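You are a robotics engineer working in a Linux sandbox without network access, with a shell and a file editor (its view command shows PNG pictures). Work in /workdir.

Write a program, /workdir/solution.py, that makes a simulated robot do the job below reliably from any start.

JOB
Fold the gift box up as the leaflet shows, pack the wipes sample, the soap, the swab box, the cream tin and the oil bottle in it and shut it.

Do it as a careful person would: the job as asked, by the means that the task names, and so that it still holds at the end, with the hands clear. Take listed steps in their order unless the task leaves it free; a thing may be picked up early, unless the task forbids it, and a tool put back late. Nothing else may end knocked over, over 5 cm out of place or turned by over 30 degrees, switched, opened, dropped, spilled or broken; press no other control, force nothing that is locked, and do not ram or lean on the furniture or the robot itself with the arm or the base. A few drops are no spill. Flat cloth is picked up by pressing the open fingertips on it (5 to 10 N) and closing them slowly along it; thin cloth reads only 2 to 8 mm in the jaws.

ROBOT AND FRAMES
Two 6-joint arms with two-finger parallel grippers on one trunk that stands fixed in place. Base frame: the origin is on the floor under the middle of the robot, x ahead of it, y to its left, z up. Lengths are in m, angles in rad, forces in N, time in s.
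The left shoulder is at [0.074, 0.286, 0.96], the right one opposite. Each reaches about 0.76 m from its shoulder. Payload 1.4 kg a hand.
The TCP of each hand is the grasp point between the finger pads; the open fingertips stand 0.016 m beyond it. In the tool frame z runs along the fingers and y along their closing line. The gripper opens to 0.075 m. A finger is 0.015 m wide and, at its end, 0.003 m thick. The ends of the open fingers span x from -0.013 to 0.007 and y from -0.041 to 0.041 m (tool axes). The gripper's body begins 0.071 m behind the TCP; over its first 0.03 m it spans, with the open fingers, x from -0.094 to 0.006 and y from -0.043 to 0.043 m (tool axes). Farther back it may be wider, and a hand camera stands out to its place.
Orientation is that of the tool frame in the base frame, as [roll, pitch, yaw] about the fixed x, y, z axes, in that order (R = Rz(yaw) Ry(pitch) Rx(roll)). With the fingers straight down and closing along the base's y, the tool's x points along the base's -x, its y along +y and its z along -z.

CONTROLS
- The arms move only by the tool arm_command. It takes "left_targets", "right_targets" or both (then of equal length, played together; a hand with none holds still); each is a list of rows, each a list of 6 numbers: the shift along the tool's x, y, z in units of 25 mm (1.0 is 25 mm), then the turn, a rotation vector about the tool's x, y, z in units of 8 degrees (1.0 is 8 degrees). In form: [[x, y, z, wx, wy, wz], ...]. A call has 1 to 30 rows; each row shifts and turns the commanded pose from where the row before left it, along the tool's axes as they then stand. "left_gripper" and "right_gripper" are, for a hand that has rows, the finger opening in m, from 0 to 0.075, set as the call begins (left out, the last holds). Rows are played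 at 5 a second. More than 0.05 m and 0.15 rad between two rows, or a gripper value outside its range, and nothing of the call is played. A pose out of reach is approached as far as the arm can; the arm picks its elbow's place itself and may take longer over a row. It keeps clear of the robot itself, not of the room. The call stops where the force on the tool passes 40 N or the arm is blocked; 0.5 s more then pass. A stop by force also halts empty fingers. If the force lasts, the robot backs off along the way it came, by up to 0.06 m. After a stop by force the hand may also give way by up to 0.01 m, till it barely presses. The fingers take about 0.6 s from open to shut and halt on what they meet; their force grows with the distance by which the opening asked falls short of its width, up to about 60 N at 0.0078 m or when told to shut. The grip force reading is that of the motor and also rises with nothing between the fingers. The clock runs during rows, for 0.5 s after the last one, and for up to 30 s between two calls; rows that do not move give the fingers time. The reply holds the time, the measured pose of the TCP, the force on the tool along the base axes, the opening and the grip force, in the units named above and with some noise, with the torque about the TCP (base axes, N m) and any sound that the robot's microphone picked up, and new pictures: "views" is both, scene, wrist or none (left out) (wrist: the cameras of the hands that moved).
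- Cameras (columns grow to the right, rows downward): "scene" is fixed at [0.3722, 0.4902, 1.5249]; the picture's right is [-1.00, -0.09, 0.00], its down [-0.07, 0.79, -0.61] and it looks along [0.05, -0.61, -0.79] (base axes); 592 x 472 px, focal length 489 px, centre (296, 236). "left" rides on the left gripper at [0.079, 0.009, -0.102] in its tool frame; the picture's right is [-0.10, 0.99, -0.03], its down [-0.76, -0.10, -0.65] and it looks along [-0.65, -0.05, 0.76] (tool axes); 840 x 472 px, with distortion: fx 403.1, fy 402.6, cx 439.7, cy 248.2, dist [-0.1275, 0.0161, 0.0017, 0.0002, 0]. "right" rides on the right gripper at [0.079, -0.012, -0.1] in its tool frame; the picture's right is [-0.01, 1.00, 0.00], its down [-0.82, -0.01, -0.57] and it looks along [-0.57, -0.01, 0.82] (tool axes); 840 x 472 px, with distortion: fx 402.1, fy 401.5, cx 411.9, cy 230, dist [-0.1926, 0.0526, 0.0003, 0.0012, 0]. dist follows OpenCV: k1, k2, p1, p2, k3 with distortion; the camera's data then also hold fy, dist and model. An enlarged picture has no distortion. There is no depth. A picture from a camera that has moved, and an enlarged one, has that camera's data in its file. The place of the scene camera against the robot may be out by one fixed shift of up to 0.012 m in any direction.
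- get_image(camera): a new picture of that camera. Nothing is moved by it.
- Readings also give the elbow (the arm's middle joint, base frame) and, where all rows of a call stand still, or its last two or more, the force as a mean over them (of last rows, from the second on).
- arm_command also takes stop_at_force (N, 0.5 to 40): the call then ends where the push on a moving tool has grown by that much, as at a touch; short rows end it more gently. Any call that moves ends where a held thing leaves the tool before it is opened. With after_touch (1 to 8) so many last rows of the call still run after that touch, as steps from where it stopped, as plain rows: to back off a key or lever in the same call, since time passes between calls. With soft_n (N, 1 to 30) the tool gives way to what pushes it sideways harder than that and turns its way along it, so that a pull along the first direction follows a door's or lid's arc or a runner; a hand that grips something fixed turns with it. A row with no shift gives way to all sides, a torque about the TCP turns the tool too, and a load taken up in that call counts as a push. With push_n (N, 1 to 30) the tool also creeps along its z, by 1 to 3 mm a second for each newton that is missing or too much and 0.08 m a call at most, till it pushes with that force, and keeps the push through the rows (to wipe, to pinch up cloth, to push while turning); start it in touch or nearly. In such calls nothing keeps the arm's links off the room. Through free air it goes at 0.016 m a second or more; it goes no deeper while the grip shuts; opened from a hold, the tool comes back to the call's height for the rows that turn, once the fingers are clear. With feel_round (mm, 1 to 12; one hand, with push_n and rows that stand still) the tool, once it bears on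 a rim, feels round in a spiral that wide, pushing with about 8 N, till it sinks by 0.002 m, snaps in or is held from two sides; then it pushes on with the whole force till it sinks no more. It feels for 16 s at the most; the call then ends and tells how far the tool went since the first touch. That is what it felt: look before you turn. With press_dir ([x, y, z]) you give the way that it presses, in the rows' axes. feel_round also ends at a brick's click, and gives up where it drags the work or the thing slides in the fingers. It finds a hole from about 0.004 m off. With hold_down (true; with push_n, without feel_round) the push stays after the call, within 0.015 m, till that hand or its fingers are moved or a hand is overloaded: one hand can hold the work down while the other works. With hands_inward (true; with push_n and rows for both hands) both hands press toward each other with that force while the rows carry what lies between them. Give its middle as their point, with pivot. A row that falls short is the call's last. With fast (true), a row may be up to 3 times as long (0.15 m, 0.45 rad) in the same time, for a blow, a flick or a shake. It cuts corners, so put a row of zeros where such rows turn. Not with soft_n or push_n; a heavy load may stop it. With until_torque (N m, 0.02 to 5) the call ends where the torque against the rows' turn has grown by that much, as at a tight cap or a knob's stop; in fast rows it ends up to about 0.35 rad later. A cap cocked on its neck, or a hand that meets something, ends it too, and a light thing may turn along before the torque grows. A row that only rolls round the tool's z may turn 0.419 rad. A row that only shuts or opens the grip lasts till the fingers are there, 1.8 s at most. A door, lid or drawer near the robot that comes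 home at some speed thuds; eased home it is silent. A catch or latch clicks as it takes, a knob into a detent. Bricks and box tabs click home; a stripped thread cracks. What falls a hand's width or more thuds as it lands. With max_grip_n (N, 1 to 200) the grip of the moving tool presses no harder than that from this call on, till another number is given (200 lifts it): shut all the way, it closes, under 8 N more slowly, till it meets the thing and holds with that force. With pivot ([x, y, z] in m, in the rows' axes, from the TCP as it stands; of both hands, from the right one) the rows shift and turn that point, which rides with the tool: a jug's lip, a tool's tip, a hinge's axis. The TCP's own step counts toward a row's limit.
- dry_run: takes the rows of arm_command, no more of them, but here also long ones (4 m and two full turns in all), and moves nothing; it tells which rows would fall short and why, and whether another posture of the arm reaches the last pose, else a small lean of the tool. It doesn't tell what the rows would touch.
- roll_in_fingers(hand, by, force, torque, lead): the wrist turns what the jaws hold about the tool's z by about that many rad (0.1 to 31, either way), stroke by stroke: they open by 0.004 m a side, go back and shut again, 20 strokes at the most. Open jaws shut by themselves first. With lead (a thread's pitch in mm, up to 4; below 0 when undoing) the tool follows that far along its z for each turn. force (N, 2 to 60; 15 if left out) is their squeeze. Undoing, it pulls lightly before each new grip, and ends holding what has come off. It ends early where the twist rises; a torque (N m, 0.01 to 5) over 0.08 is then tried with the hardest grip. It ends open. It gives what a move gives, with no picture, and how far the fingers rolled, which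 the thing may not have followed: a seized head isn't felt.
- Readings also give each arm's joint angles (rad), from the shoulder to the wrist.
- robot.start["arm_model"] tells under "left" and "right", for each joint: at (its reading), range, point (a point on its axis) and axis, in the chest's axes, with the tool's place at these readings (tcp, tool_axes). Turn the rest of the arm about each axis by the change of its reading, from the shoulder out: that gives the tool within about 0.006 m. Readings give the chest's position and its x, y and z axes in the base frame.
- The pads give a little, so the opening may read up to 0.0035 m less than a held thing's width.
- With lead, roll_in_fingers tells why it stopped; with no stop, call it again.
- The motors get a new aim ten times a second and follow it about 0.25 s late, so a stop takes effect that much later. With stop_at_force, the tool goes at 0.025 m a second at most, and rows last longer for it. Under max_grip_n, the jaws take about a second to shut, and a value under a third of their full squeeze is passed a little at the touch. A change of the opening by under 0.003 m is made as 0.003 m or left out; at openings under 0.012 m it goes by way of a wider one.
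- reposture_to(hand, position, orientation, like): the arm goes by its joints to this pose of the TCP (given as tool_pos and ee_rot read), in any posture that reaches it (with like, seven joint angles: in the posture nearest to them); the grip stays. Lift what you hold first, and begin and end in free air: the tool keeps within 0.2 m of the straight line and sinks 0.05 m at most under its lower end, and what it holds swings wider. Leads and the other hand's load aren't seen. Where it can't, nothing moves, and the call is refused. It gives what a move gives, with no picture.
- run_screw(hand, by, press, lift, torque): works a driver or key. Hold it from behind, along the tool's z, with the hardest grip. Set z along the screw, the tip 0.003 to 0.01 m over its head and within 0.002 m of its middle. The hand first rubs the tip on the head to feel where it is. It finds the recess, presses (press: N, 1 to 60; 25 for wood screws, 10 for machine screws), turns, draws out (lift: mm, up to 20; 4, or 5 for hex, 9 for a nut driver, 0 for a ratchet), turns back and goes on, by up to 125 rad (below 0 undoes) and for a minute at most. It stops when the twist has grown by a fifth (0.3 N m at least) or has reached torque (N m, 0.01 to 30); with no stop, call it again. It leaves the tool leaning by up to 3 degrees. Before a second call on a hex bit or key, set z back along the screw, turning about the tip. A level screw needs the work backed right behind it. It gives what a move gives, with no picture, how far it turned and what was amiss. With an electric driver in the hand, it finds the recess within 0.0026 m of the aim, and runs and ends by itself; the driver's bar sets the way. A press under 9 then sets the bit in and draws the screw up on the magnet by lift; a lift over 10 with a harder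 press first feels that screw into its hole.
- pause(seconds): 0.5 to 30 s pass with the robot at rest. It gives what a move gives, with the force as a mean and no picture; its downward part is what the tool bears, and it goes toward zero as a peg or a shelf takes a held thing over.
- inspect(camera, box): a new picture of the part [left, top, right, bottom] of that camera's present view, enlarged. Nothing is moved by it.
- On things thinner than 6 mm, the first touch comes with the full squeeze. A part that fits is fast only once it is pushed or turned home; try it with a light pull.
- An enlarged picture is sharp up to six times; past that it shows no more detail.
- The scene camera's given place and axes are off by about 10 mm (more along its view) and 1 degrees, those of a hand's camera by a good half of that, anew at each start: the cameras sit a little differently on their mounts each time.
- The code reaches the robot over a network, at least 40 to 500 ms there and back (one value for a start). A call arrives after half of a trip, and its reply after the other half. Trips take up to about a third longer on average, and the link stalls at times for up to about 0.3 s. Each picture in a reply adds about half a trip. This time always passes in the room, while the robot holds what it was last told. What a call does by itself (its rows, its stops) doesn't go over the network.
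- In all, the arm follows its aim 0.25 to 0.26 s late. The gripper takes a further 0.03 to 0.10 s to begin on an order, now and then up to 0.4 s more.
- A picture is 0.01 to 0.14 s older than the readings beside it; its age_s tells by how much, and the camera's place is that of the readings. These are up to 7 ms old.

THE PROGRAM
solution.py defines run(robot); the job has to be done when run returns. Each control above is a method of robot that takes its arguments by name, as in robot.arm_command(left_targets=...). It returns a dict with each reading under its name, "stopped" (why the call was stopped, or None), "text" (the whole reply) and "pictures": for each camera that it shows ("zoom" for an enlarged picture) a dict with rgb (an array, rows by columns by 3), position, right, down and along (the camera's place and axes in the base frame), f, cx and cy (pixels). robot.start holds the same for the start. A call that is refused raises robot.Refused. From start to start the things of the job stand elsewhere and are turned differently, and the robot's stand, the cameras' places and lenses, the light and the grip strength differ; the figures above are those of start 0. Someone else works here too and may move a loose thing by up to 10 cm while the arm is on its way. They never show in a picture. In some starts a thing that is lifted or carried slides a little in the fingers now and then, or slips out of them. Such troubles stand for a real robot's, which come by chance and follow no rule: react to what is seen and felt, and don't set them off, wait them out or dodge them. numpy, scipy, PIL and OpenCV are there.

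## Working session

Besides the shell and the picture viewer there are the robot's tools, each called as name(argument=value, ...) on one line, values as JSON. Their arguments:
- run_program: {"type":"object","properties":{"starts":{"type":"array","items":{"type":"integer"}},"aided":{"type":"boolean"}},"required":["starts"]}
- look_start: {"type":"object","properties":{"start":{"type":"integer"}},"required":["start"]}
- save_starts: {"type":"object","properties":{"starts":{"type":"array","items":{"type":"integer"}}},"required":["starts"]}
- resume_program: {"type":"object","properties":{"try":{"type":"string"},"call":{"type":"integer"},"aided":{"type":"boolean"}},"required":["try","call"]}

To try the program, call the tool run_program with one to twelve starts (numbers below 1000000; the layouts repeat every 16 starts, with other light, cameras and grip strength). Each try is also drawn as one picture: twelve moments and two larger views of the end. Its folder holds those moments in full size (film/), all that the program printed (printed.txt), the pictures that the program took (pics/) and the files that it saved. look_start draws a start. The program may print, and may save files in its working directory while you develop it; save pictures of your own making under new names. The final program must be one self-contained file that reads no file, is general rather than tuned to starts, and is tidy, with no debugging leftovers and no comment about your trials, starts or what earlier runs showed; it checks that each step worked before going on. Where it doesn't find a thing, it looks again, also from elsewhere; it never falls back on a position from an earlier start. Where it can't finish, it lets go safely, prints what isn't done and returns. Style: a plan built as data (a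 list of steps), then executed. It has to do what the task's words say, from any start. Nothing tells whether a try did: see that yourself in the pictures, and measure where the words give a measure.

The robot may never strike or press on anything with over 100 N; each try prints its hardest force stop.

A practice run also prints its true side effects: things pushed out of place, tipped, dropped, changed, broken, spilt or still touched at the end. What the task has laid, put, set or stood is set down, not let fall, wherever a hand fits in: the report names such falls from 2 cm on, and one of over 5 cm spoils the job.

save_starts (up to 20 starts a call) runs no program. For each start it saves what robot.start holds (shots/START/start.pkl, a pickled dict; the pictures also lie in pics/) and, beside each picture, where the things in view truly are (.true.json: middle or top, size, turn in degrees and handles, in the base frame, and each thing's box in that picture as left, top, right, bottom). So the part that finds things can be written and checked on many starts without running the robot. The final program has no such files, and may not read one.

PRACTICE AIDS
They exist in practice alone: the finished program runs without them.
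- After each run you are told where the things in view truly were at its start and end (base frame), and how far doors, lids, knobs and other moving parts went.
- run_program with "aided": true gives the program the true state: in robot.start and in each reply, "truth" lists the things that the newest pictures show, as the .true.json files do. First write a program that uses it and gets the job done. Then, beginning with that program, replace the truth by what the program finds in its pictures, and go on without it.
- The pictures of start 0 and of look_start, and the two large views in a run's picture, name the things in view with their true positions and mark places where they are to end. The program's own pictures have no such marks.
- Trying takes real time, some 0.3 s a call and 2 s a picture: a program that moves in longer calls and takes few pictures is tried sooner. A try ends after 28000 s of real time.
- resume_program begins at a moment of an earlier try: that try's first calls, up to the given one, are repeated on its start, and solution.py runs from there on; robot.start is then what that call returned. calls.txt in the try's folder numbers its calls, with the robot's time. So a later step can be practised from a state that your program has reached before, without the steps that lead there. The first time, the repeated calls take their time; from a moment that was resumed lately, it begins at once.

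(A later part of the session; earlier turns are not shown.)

```bash
cd /workdir && cat src/f_ops.py
```

```text
# ---------------------------------------------------------------- knacks
# A knack is a list of moves in the box's frame. `spin` (0 or 180) tells which way round the hand is.

@dataclass
class Key:
    """A pose of the hand and the load that it exerts; the force acts at `point`, else between the fingertips."""
    pose: np.ndarray
    force: tuple = (0, 0, 0)
    moment: tuple = (0, 0, 0)
    point: tuple = None

    def placed(self, frame):
        lever = np.zeros(3) if self.point is None else self.point - self.pose[:3, 3]
        return Key(frame @ self.pose, frame[:3, :3] @ self.force, frame[:3, :3] @ (self.moment + np.cross(lever, self.force)))


@dataclass
class Move:
    """Keys for one call. Afterward the opening has to lie within `holds`; the move is left out where `unless` says so."""
    hand: str
    frame: np.ndarray
    keys: list
    opening: float = None
    squeeze: float = 200
    stride: float = 20
    swing: float = 5.7
    wait: float = 0
    holds: tuple = None
    loosely: bool = False
    arrive: bool = False
    unless: callable = None
    together: 'Move' = None

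    def __post_init__(self):
        self.keys, self.frame = [key.placed(self.frame) for key in self.keys], at()


def down(force):
    return 0, 0, -force


def inward(moment):
    """The moment that folds a panel, in the frame of its crease."""
    return 0, -moment, 0


def ramp(value, full):
    return float(np.clip(value / full, 0, 1))


def arrive(hand, frame, pose, opening):
    return Move(hand, frame, [Key(pose)], opening, arrive=True)


def reach_in(hand, pose, opening, start=52):
    """Moves that bring the hand to a pose along its fingers, slowly at the end."""
    return [arrive(hand, pose, at(z=start), opening), Move(hand, pose, [Key(at(z=z)) for z in (38, 28, 20, 13, 7, 3, 0)])]


def along_crease(name, x, y):
    """Where along a panel's crease this point of the flat blank lies."""
    return carry(FROM_CREASE[name], [[x, y, 0]])[0, 1]


def breadth(name, angles=FLAT):
    """How far a panel reaches from its crease, with all that is in line with it."""
    names = [name]
    for other in FLAT:
        if PANELS[other].parent in names and angles[other] < 25:
            names.append(other)
    return max(carry(FROM_CREASE[name], PANEL_POINTS[other])[:, 0].max() for other in names)


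def resistance(bend):
    """The share of its greatest moment with which a crease resists."""
    return np.interp(bend, [0, 15, 45, 90], [0, 1, .85, .6])


def nip_ear(angles, ear, hand, spin):
    """Bends a flat ear up: one fingertip stands behind its crease, the other finger rolls its edge up."""
    behind, press, top = 11, 21, 34
    span = behind + breadth(ear)
    frame = crease(ear, angles) @ at(y=along_crease(ear, np.sign(PANELS[ear].hinge[0]) * (148 if 'back' in ear else 142), 0))
    stand = (-behind, 0, HALF_BOARD)

    def key(lean, opening, rise=0, force=0, moment=0):
        pose = at(z=rise) @ at(*stand) @ ry(lean) @ at(opening / 2 + 1) @ rz(spin)
        return Key(pose, (-.27 * force, 0, -force), inward(moment), stand)

    landing = ((13, 0), (6, 0), (2.5, 0), (0, 2), (0, 6), (0, 11), (0, 16), (0, press))
    return [
        arrive(hand, frame, key(3, span + 5, 35).pose, span + 5),
        Move(hand, frame, [key(3.6, span + 5, *step) for step in landing]),
        Move(hand, frame, [key(3.6, span - 2, 0, press)] * 6, opening=0, squeeze=16),
        Move(hand, frame, [key(-lean, span - 2, 0, press, 120 * ramp(lean, 15)) for lean in (8, 16, 24, top)], swing=1.2, holds=(45, 72)),
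        Move(hand, frame, [key(-top, span - 2, *step) for step in (*landing[::-1], (45, 0))], opening=75)]


def lever_side(angles, ear, hand, spin, tilt, top=64):
    """Starts a side wall's fold, holding its raised ear by the edges."""
    side = PANELS[ear].parent
    frame = crease(side) @ at(y=along_crease(side, 0, np.sign(PANELS[ear].hinge[1]) * (35 + breadth(ear))))

    def key(angle, load=0, out=0):
        pose = at(z=5 * ramp(angle, 16)) @ ry(-angle) @ at(23.3, 0, 3.3 + abs(tilt) / 9 + out) @ rz(spin) @ rx(-tilt)
        return Key(pose, down(.5 * load), inward(220 * load))

    rest = .4 * top
    return [
        *reach_in(hand, frame @ key(0, 0, -1.5).pose, 56),
        Move(hand, frame, [key(0)] * 5, opening=0, squeeze=22, holds=(33, 44)),
        Move(hand, frame, [key(angle, ramp(angle + 4, 20)) for angle in np.linspace(0, top, 13)], swing=3, wait=4),
        Move(hand, frame, [key(top + (rest - top) * ease, 1 - ease) for ease in np.linspace(.2, 1, 5)]),
        Move(hand, frame, [key(rest)] * 3 + [key(rest, 0, 22), key(0, 0, 22), key(0, 0, 55)], opening=54)]


def clamp_over(angles, name, hand, spin, lean, tilt, goal, moment, press, wait, depth=10, squeeze=55):
    """Straddles a half-raised panel, shuts the fingers on its faces and leans it inward."""
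    frame = crease(name, angles)
    raised = atan2(frame[2, 0], frame[2, 2])
    frame, start = frame @ ry(raised), angles[name] + raised
    lean = min(lean, 90 - start)
    outer = breadth(name) * cos(lean + start) + 9
    depth = max(depth, ((outer + 3) * sin(lean) + 1.5 - frame[2, 3]) / cos(lean) + abs(tilt) / 9)
    grip = breadth(name) * (1 - sin(lean + start)) + depth
    inner = depth * cos(lean + start) / sin(lean + start) - 11
    astride = ry(lean) @ at((outer + inner) / 2, 0, depth) @ rz(spin) @ rx(-tilt)

    def key(angle, share=1, out=0):
        load = share * resistance(angle - start)
        return Key(ry(-angle) @ at(grip + out) @ ry(90) @ rz(spin) @ rx(-tilt), down(press * load), inward(moment * load), (0, 0, 0))

    return [
        *reach_in(hand, frame @ astride, outer - inner, breadth(name) + 15),
        Move(hand, frame, [key(90 - lean)] * 4, opening=0, squeeze=squeeze, stride=4, holds=(.8, 9)),
        Move(hand, frame, [key(angle) for angle in np.linspace(90 - lean, goal, 12)], wait=wait, loosely=True),
        Move(hand, frame, [key(goal - 30 * ease, 1 - ease) for ease in (.25, .5, .75, 1)], loosely=True),
        Move(hand, frame, [key(goal - 30, 0)] * 2 + [key(goal - 30, 0, 60)], opening=25)]


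def sweep_over(angles, name, hand, spin, tilt, goal, wait):
    """Creases a half-raised panel of the lid: one fingertip stands on the lid, the other lays the panel over."""
    frame, stand = crease(name), np.array([-50, 0, HALF_BOARD])

    def step(angle, loads, wait=0, lead=0):
        x, _, z = carry(ry(-angle), [[27, 0, -HALF_BOARD]])[0] - stand
        opening = np.hypot(x, z) - 1
        pose = at(*stand) @ ry(-atan2(z, x)) @ at(opening / 2 + 1, 0, abs(tilt) / 9) @ rz(spin) @ rx(-tilt)
        return Move(hand, frame, [Key(at(z=rise) @ pose, (-lead, 0, -force)) for rise, force in loads], opening, stride=10, wait=wait)

    above = step(30, [(crease(name, angles)[2, 3] + 55, 0)])
    return [
        arrive(hand, at(), above.keys[0].pose, above.opening),
        step(30, [(7, 0), (2, 0), (0, 3), (0, 18)]),
        *(step(angle, [(0, 18)], lead=4) for angle in (55, 70, 84, 97, 110, 123, 138)),
        step(goal, [(0, 18)] * 2, wait, 2),
        step(125, [(0, 8)] * 2),
        step(80, [(0, 3), (0, 0), (above.keys[0].pose[2, 3], 0)])]


def leaning(heading, lean, spin):
    """The hand's turn when it leans toward this heading."""
    return rz(heading) @ ry(lean) @ rz(spin)


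def hold_down(hand, spot, stance, press=16):
    """Presses on a spot of the box with shut fingers; the last move ends this."""
    frame = at(*spot)
    keys = [Key(at(z=rise) @ stance, down(force)) for rise, force in
            ((17, 0), (7, 0), (2, 0), (0, 3), (0, 8), (0, (8 + press) / 2), (0, press))]
    above = stance @ at(z=75)
    return [arrive(hand, frame, above, 0), Move(hand, frame, keys), Move(hand, frame, [keys[4], keys[2], Key(above)])]


def ear_grip(angles, ear, spin, angle, spare):
    """The pose, in the frame of its crease, of a hand that holds an ear from above, `spare` farther out than need be."""
    upright = rx(-90 * np.sign(crease(ear, angles)[2, 1])) @ rz(90 + spin)
    reach, depth = (24, 7) if upright[0, 1] < 0 else (35, 4)
    return ry(-angle) @ at(reach + spare) @ upright @ at(z=spare / 2 - depth)


def twist_ear(angles, ear, hand, spin, goal=158, wait=16, press=3):
    """Takes the ear of a standing side by its faces, from above, and turns it inward."""
    frame, start = crease(ear, angles), angles[ear]

    def key(angle, load=0, rise=0):
        pose = ear_grip(angles, ear, spin, angle, 10) @ at(z=rise)
        return Key(pose, -frame[2, :3] * press * load, inward(130 * load), (0, 0, 0))

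    back = max(start, .62 * goal) if goal > start else goal + 15
    return [
        *reach_in(hand, frame @ key(start).pose, 26),
        Move(hand, frame, [key(start)] * 3, opening=0, squeeze=40, holds=(.8, 6)),
        Move(hand, frame, [key(angle, ramp(angle - start, 20)) for angle in np.linspace(start, goal, 20)], swing=8.3, wait=wait, loosely=True),
        Move(hand, frame, [key(goal + (back - goal) * ease, 1 - ease) for ease in np.linspace(.125, 1, 8)], swing=8.3, loosely=True),
        Move(hand, frame, [key(back)] * 2 + [key(back, 0, 55)], opening=22)]


def tip_box(angles, ear, hand, spin, top, wait=4):
    """Starts the fold of the front or back wall: holding an ear, it tips the box over that wall's crease."""
    hinge = crease('front wall' if 'front' in ear else 'back wall')
    grip = inv(hinge) @ crease(ear, angles) @ ear_grip(angles, ear, spin, angles[ear], 0)
    square = {**angles, PANELS[ear].parent: 85}
    held = inv(hinge) @ crease(ear, square) @ ear_grip(square, ear, spin, 85, 0)

    def key(angle, load):
        return Key(ry(angle) @ blend(grip, held, ramp(angle, 30)), down(9 * load), inward(-330 * load), (0, held[1, 3], 0))

    return [
        *reach_in(hand, hinge @ grip, 26),
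        Move(hand, hinge, [Key(grip)] * 3, opening=0, holds=(.8, 6)),
        Move(hand, hinge, [key(angle, ramp(angle + 4, 20)) for angle in np.linspace(0, top, 13)], swing=4, wait=wait),
        Move(hand, hinge, [key(top * (1 - ease), max(0, 1 - 2 * ease)) for ease in np.linspace(.1, 1, 10)], swing=4),
        Move(hand, hinge, [Key(grip)] * 2 + [Key(grip @ at(z=55))], opening=22)]


SHUT_FINGERS = np.array([(side * np.interp(z, FINGER_HEIGHTS, FINGER_THICKNESS), 6 - share * finger_width(z), z)
                         for z in range(0, 70, 2) for side in (-1, 1) for share in np.linspace(0, 1, 7)])


def push_on(angles, name, reach, stance, moment):
    """The key at which the shut fingers fold a panel by its outer face, their tips that far from its crease."""
    face = crease(name, angles) @ ry(-angles[name])
    cloud = SHUT_FINGERS @ (face[:3, :3].T @ stance[:3, :3]).T + [reach, 0, 0]
    cloud = cloud[(cloud[:, 0] > 0) & (cloud[:, 0] < breadth(name, angles))]
    touch = cloud[cloud[:, 2].argmax()]
    tip, point = carry(face, [[reach, 0, -HALF_BOARD - touch[2]], [*touch[:2], -HALF_BOARD]])
    pose = at(*tip) @ stance @ at(z=max(0, 9 - tip[2]) / stance[2, 2])
    return Key(pose, face[:3, 2] * moment / max(touch[0], .8 * reach), point=point)


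def push_up(angles, name, hand, spin, veer, goal, reach, moment, wait):
    """Gets shut fingers under a wall and pushes it up, while the floor is held down."""
    heading = PANELS[name].heading + veer

    def key(angle, share):
        return push_on({**angles, name: angle}, name, reach, leaning(heading, 45, spin), moment * share * resistance(angle - angles[name]))

    keys = [key(angle, 1) for angle in np.linspace(np.clip(angles[name] - 8, 8, 60), goal, 20)]
    entry = at(*rz(heading)[:3, 0] * 55) @ keys[0].pose
    back = [key(goal * (1 - .6 * ease), max(0, 1 - 1.3 * ease)) for ease in (.2, .4, .6, .8, 1)]
    return [
        arrive(hand, at(), at(z=60) @ entry, 0),
        Move(hand, at(), [Key(at(z=6) @ entry), *keys], wait=wait),
        Move(hand, at(), back + [Key(at(*crease(name)[:2, 0] * out, rise) @ back[-1].pose) for out, rise in ((15, 0), (50, 40))])]


def shut_lid(angles, hand, spin, tilt):
    """One finger pushes the lid over; the other gets behind the back wall and backs the box while the flap is tucked."""
    def key(wall, lid, moment=0, lean=45, backing=0, rise=0):
        face = crease('lid', {**FLAT, 'back wall': wall}) @ ry(-lid)
        tip = carry(face, [[66, 0, -HALF_BOARD - rise]])[0]
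        return Key(at(*tip) @ leaning(90, lean, 0) @ at(38.5) @ rz(spin) @ rx(-tilt), face[:3, 2] * moment / 66 - [0, backing, 0], point=tip)

    start, backing = angles['back wall'], flap_moment(angles, FLAP_TUCKED) / 27
    entry = key(start - 14, angles['lid'])
    move = partial(Move, hand, at(), stride=8)
    return [
        arrive(hand, at(), at(0, 70, 50) @ entry.pose, 75),
        move([entry] + [key(start + (90 - start) * share, angles['lid'] + 6 * share, 110 * share) for share in (0, .33, .67, 1)]
             + [key(90, lid, moment, backing=.7) for lid, moment in ((20, 300), (35, 270), (50, 240)) if lid > angles['lid'] + 10]
             + [key(90, 61, 200, 38)], wait=3),
        move([key(90, 61, 180, 38, backing)]),
        move([key(90, 71, 220, 33, backing), key(90, 81, 260, 27, backing)], stride=5),
        move([key(90, 83, 300, 26)]),
        move([key(90, 90, 400, 18), key(90, 90, 900, 15)], wait=20),
        move([key(90, 90, 200, 15), key(90, 90, 0, 12, rise=10), key(90, 90, 0, 12, rise=80)], stride=20)]


FLAP_TUCKED = 114


def flap_moment(angles, angle):
    return float(np.clip(4 * (angle - angles['flap']), 0, 200))


def tuck_flap(angles, hand, veer):
    """Steadies the front wall while the lid comes over, then bends the flap and leads it down inside that wall."""
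    def key(lid, flap):
        return push_on({**FLAT, 'back wall': 90, 'lid': lid, 'flap': flap}, 'flap', 25, leaning(veer - 90, 25, 90), flap_moment(angles, flap))

    keys = [key(61, flap) for flap in np.linspace(min(angles['flap'], 90) - 20, FLAP_TUCKED, 6)]
    inside = key(80, FLAP_TUCKED)
    return [
        *hold_down(hand, (0, -49, 52), leaning(veer - 90, 50, 90), 13),
        Move(hand, at(), [Key(keys[0].pose @ at(z=30)), keys[0]]),
        Move(hand, at(), keys[1:], stride=8),
        Move(hand, at(), [key(71, FLAP_TUCKED), inside], stride=5),
        Move(hand, at(), [Key(at(0, -14, 2) @ inside.pose), Key(at(0, -60, 70) @ inside.pose)])]


def seat_tabs(hand, spin, tilt):
    """Presses on the inner edge of the front wall's top, and harder if the tabs have not clicked home."""
    def key(rise, force=0, along=0):
        return Key(at(-7.5, along, 48 + rise) @ rx(-tilt) @ rz(spin), (-.12 * force, 0, -force))

    move = partial(Move, hand, crease('front wall'), stride=10)
    return [
        arrive(hand, crease('front wall'), key(25).pose, 0),
        move([key(10), key(4), key(0), key(0, 3), key(0, 26)], wait=6),
        *(move([key(0, 3, last), key(12, 0, last), key(12, 0, along), key(4, 0, along), key(0, 3, along), key(0, 31, along)],
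               wait=4, unless=lambda job: job.driver.clicks > 1) for last, along in ((0, 20), (20, -20))),
        move([key(0, 3), key(20), key(50)], stride=16)]


def tuck_front(angles, hand, spin, last_spin, tilt):
    """Rolls the front wall up and over the ears, pinches the inner wall to it and strokes the tabs into their slots."""
    def key(inside, height, opening=10, lean=0, push=0, press=0):
        tip = (-inside, 0, height)
        return Key(at(*tip) @ ry(lean) @ at(opening / 2) @ rz(spin) @ rx(-tilt), (-push, 0, -press), point=tip)

    move = partial(Move, hand, crease('front wall'), stride=8, loosely=True)
    raising = [key(31 - out, 70 - out / 6, 46, 46, 5 * ramp(45 - out, 40)) for out in (65, 55, 45, 35, 25, 15, 7, 0)]
    low, high = key(8, 4), key(8, 24)

    def sunk(job):
        return job.arms[hand].true_pose(job.driver.read(hand))[2, 3] < job.table + 22

    return [
        arrive(hand, crease('front wall'), key(-70, 90, 46, 46).pose, 46),
        move([key(-55, 58, 46, 46)], stride=20),
        move(raising + [key(36, 64, 46, 36, 5, 2), key(40, 55, 46, 26, 4, 5)], swing=4),
        move([key(40, 44, 46, 20, 2, 9), key(37, 35, 46, 16, 0, 12)], stride=4),
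        *(move([key(36, 33, 46, 15, 0, press)], stride=4, wait=1, unless=sunk) for press in (17, 22, 27)),
        move([key(32, 28, 46, 14, 0, 11), key(27, 26, 46, 13, 0, 11)]),
        move([key(24, 22, 29, 12, 0, 11)] * 4, 26, 50),
        move([key(18, 17, 19, 7, 0, 8)] * 4, 14, 50, holds=(7, 29)),
        move([key(26, 12, 28, 4, 0, 7)] * 2 + [key(26, 4, 28, 2, 0, 6)] * 3, 28),
        move([key(16, 4, 18, 1, 0, 2)] * 2 + [low] * 4, 0, wait=1.5, holds=(6, 12)),
        move([low] * 2 + [high] * 2, 13),
        move([high] * 5, 0, 20),
        move([key(8, 24, press=12), key(8, 14, press=25)], wait=2),
        move([key(8, 14, press=12), key(8, 14)], stride=20),
        move([key(8, 14)] * 2 + [key(8, 62)], 18, stride=20),
        *seat_tabs(hand, last_spin, tilt * cos(spin))]


def slide_box(angles, wall, hand, spin, tilt, way):
    """Takes a standing wall from above and slides the box through the poses of the way."""
    grip = crease(wall) @ at(-3.4 * (wall == 'front wall'), 0, 26) @ rz(spin) @ rx(-tilt)
    astride = at(*crease(wall)[:2, 0] * 38 * cos(angles[wall])) @ grip
    return [
        *reach_in(hand, astride, 30),
        Move(hand, grip, [Key(at())] * 3, opening=0, squeeze=25, stride=5, holds=(.8, 14)),
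        Move(hand, at(), [Key(pose @ grip) for pose in [*way, way[-1]]], stride=16, swing=4),
        Move(hand, way[-1] @ astride, [Key(at())] * 2 + [Key(at(z=55))], opening=30)]


def drag_blank(hand, y, spin, way):
    """Presses the open fingertips on the flat blank and drags it through the poses of the way."""
    stand = at(0, y, 2 * HALF_BOARD) @ rz(spin)
    pull = 3 * way[-1][:3, 3] / max(norm(way[-1][:3, 3]), 1) + down(6)
    return [
        *reach_in(hand, stand, 75),
        Move(hand, at(), [Key(stand, down(3)), Key(stand, down(6))] + [Key(pose @ stand, pull) for pose in [*way, way[-1]]], stride=12),
        Move(hand, way[-1] @ stand, [Key(at(), down(3)), Key(at()), Key(at(z=55))])]


def grasp_of(gift, spin, tilt, step):
    """The hand's pose at a gift; one open fingertip stands `step` higher than the other."""
    lean = np.degrees(np.arcsin(step / (gift.size[1] + 22)))
    return at(z=5 + abs(tilt) / 9 + abs(step) / 4) @ rz(90 + spin) @ ry(lean) @ rx(-tilt)


def take(gift, hand, spin, tilt, step):
    grasp, width = grasp_of(gift, spin, tilt, step), gift.size[1]
    return [
        *reach_in(hand, grasp, width + 22),
        Move(hand, at(), [Key(grasp)] * 5, opening=0, squeeze=8, holds=(width - 8, width + 5)),
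        Move(hand, at(), [Key(at(z=65) @ grasp)], holds=(width - 8, width + 5))]


def put(gift, hand, spin, tilt, step=0, frame=at()):
    grasp, width = grasp_of(gift, spin, tilt, step), gift.size[1]
    return [
        Move(hand, frame, [Key(at(z=65) @ grasp)], holds=(width - 8, width + 5), arrive=True),
        Move(hand, frame, [Key(at(z=z) @ grasp) for z in (30, 18, 9, 4, 1)] + [Key(grasp, down(1.5))], holds=(width - 8, width + 5)),
        Move(hand, frame, [Key(grasp)] * 3 + [Key(at(z=70) @ grasp)], opening=width + 6)]
```

```bash
cd /workdir && cat src/i_steps.py
```

```text
# ---------------------------------------------------------------- the plan

@dataclass
class Fold:
    """A step that folds. It `leaves` panels at about these angles, and has worked once they have those it `needs`."""
    part: str
    what: str
    ways: callable
    leaves: dict
    needs: dict

    def done(self, job):
        return all(max(map(job.angles.get, np.atleast_1d(names))) >= angle for names, angle in self.needs.items())

    def do(self, job):
        job.work_on_box(job.prepare(self.ways), self.leaves)


@dataclass
class Pack:
    part: str
    what: str = 'pack it'

    def done(self, job):
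        return job.in_box(self.part)

    def do(self, job):
        job.pack(self.part)


TILTS, WIDE_TILTS, VEERS = (0, -15, 15), (0, -15, 15, -30, 30), (0, -30, 30)


def ways(knack, *choices, **terms):
    """Gives, for the panels' angles, the ways to do a knack with each mix of the choices."""
    return lambda angles: Ways(variants(partial(knack, angles), *choices), **terms)


def floor_holds(y, heading, lean):
    stances = variants(leaning, (heading - 40, heading, heading + 40), [lean], ALL_SPINS)
    return variants(hold_down, HANDS, [(0, y, 2 * HALF_BOARD)], stances)


def side_steps(side):
    wall, ears = side + ' side', (side + ' front ear', side + ' back ear')

    def levers(angles):
        return ways(lever_side, [max(ears, key=angles.get)], HANDS, SPINS, (0, -12, 12, -24, 24), moved=wall)(angles)

    return [
        Fold(wall, 'bend an ear up', ways(nip_ear, ears, HANDS, SPINS, moved=wall, rests=ears), dict.fromkeys(ears, 10), {ears: 11}),
        Fold(wall, 'lever it up by that ear', levers, {wall: 30}, {wall: 18}),
        Fold(wall, 'stand it up', ways(partial(clamp_over, goal=112, moment=220, press=3, wait=8),
                                       [wall], HANDS, SPINS, (15, 35), WIDE_TILTS, moved=wall), {wall: 62}, {wall: 52})]


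def crease_step(wall):
    return Fold(wall + "'s crease", 'press it home', ways(partial(clamp_over, goal=133, moment=220, press=3, wait=22),
                                                          [wall], HANDS, SPINS, (0, 15, 35), WIDE_TILTS, moved=wall), {wall: 80}, {wall: 73})


def ear_step(ear):
    return Fold(ear, 'turn it in', ways(twist_ear, [ear], HANDS, SPINS, moved=ear), {ear: 93}, {ear: 82})


def front_steps():
    wall, top, inner, ears = 'front wall', 'wall top', 'inner wall', ('left front ear', 'right front ear')
    holds = floor_holds(24, 90, 38)
    locked = dict.fromkeys((wall, top, inner, 'left side', 'right side', *ears), 89)
    return [
        Fold(wall, 'start its fold', ways(tip_box, ears, HANDS, SPINS, [48], rests=(wall, top, inner), lifts='floor'), {wall: 24}, {wall: 14}),
        Fold(wall, 'push it up', ways(partial(push_up, goal=86, reach=78, moment=250, wait=8),
                                      [wall], HANDS, ALL_SPINS, VEERS, holds=holds, moved=wall, lifts=wall), {wall: 44}, {wall: 34}),
        Fold(wall, 'bend its top over', ways(partial(clamp_over, goal=132, moment=370, press=13, wait=5, depth=3, squeeze=36),
                                             [top], HANDS, SPINS, [30], TILTS, moved=wall, lifts=wall), {wall: 38, top: 55}, {top: 36}),
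        Fold(wall, 'tuck the inner wall in', ways(tuck_front, HANDS, SPINS, (90, 270), TILTS, holds=holds, moved=wall, lifts=wall),
             locked, {wall: 80, top: 60, inner: 65})]


def wing_steps(wing):
    return [
        Fold(wing, 'start its fold', ways(partial(clamp_over, goal=108, moment=220, press=1, wait=3),
                                          [wing], HANDS, SPINS, [40], WIDE_TILTS, moved='back wall'), {wing: 58}, {wing: 40}),
        Fold(wing, 'crease it', ways(partial(sweep_over, goal=165, wait=18),
                                     [wing], HANDS, SPINS, TILTS, moved='back wall', rests=('lid',)), {wing: 98}, {wing: 88})]


def closings(angles):
    holds = variants(partial(tuck_flap, angles), HANDS, WIDE_TILTS)
    return ways(shut_lid, HANDS, SPINS, TILTS, holds=holds, moved='back wall', lifts='floor', turns='whhwhhbbb')(angles)


def order_of_sides(job):
    """The handier side comes first, unless the other one points away from the robot: a flat blank cannot be turned."""
    left, right = (job.drag_needed(side_steps(side)[0].ways(FLAT)) for side in HANDS)
    return HANDS if left + 700 * cos(job.place[2]) ** 3 < right else HANDS[::-1]


def make_plan(far, near):
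    """The steps in the leaflet's order. Those for one part follow each other, and each makes the earlier ones needless."""
    back, back_ears = 'back wall', ('left back ear', 'right back ear')
    return [
        *side_steps(far), *side_steps(near),
        *(crease_step(side + ' side') for side in (near, far)),
        *(ear_step(f'{side} {end} ear') for side in (far, near) for end in ('back', 'front')),
        *front_steps(),
        Fold(back, 'start its fold', ways(tip_box, back_ears, HANDS, SPINS, [45], rests=('lid',), lifts='floor'), {back: 18}, {back: 12}),
        Fold('flap', 'fold it in', ways(partial(clamp_over, goal=128, moment=340, press=3.5, wait=5),
                                        ['flap'], HANDS, SPINS, [35], TILTS, moved=back), {'flap': 63}, {'flap': 52}),
        *wing_steps(near + ' wing'), *wing_steps(far + ' wing'),
        Fold(back, 'push it up', ways(partial(push_up, goal=98, reach=135, moment=330, wait=15),
                                      [back], HANDS, ALL_SPINS, VEERS, holds=floor_holds(-10, -90, 30), moved=back, lifts=back), {back: 47}, {back: 36}),
        *map(Pack, GIFTS),
        Fold('lid', 'shut it with the wings and the flap inside', closings, {back: 88, 'lid': 95, 'flap': 86},
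             {back: 82, 'lid': 85, 'flap': 45, 'left wing': 65, 'right wing': 65})]


def pending(job, steps):
    """The step of one part that is next, or None once the last has worked."""
    return next(iter(steps[max((i + 1 for i, step in enumerate(steps) if step.done(job)), default=0):]), None)


def execute(job, plan):
    """Works through the plan, looking after each step whether it has worked, and strikes out the parts that are done."""
    while plan:
        steps = list(takewhile(lambda step: step.part == plan[0].part, plan))
        for _ in range(4 + 2 * len(steps)):
            step = pending(job, steps)
            if step:
                print(f'{step.part}: {step.what}')
                job.attempt(step)
        if pending(job, steps):
            raise Lost('the step does not work')
        del plan[:len(steps)]


def run(robot):
    job, plan = Planner(robot), make_plan(*HANDS)
    try:
        job.persist(job.survey)
        plan = make_plan(*order_of_sides(job))
        execute(job, plan)
        print('The box is folded, packed and shut.')
    except Lost as reason:
        print(f'Giving up, as {reason}. Not done: {", ".join(dict.fromkeys(step.part for step in plan))}.')
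    with suppress(Lost):
        job.persist(job.park)
```

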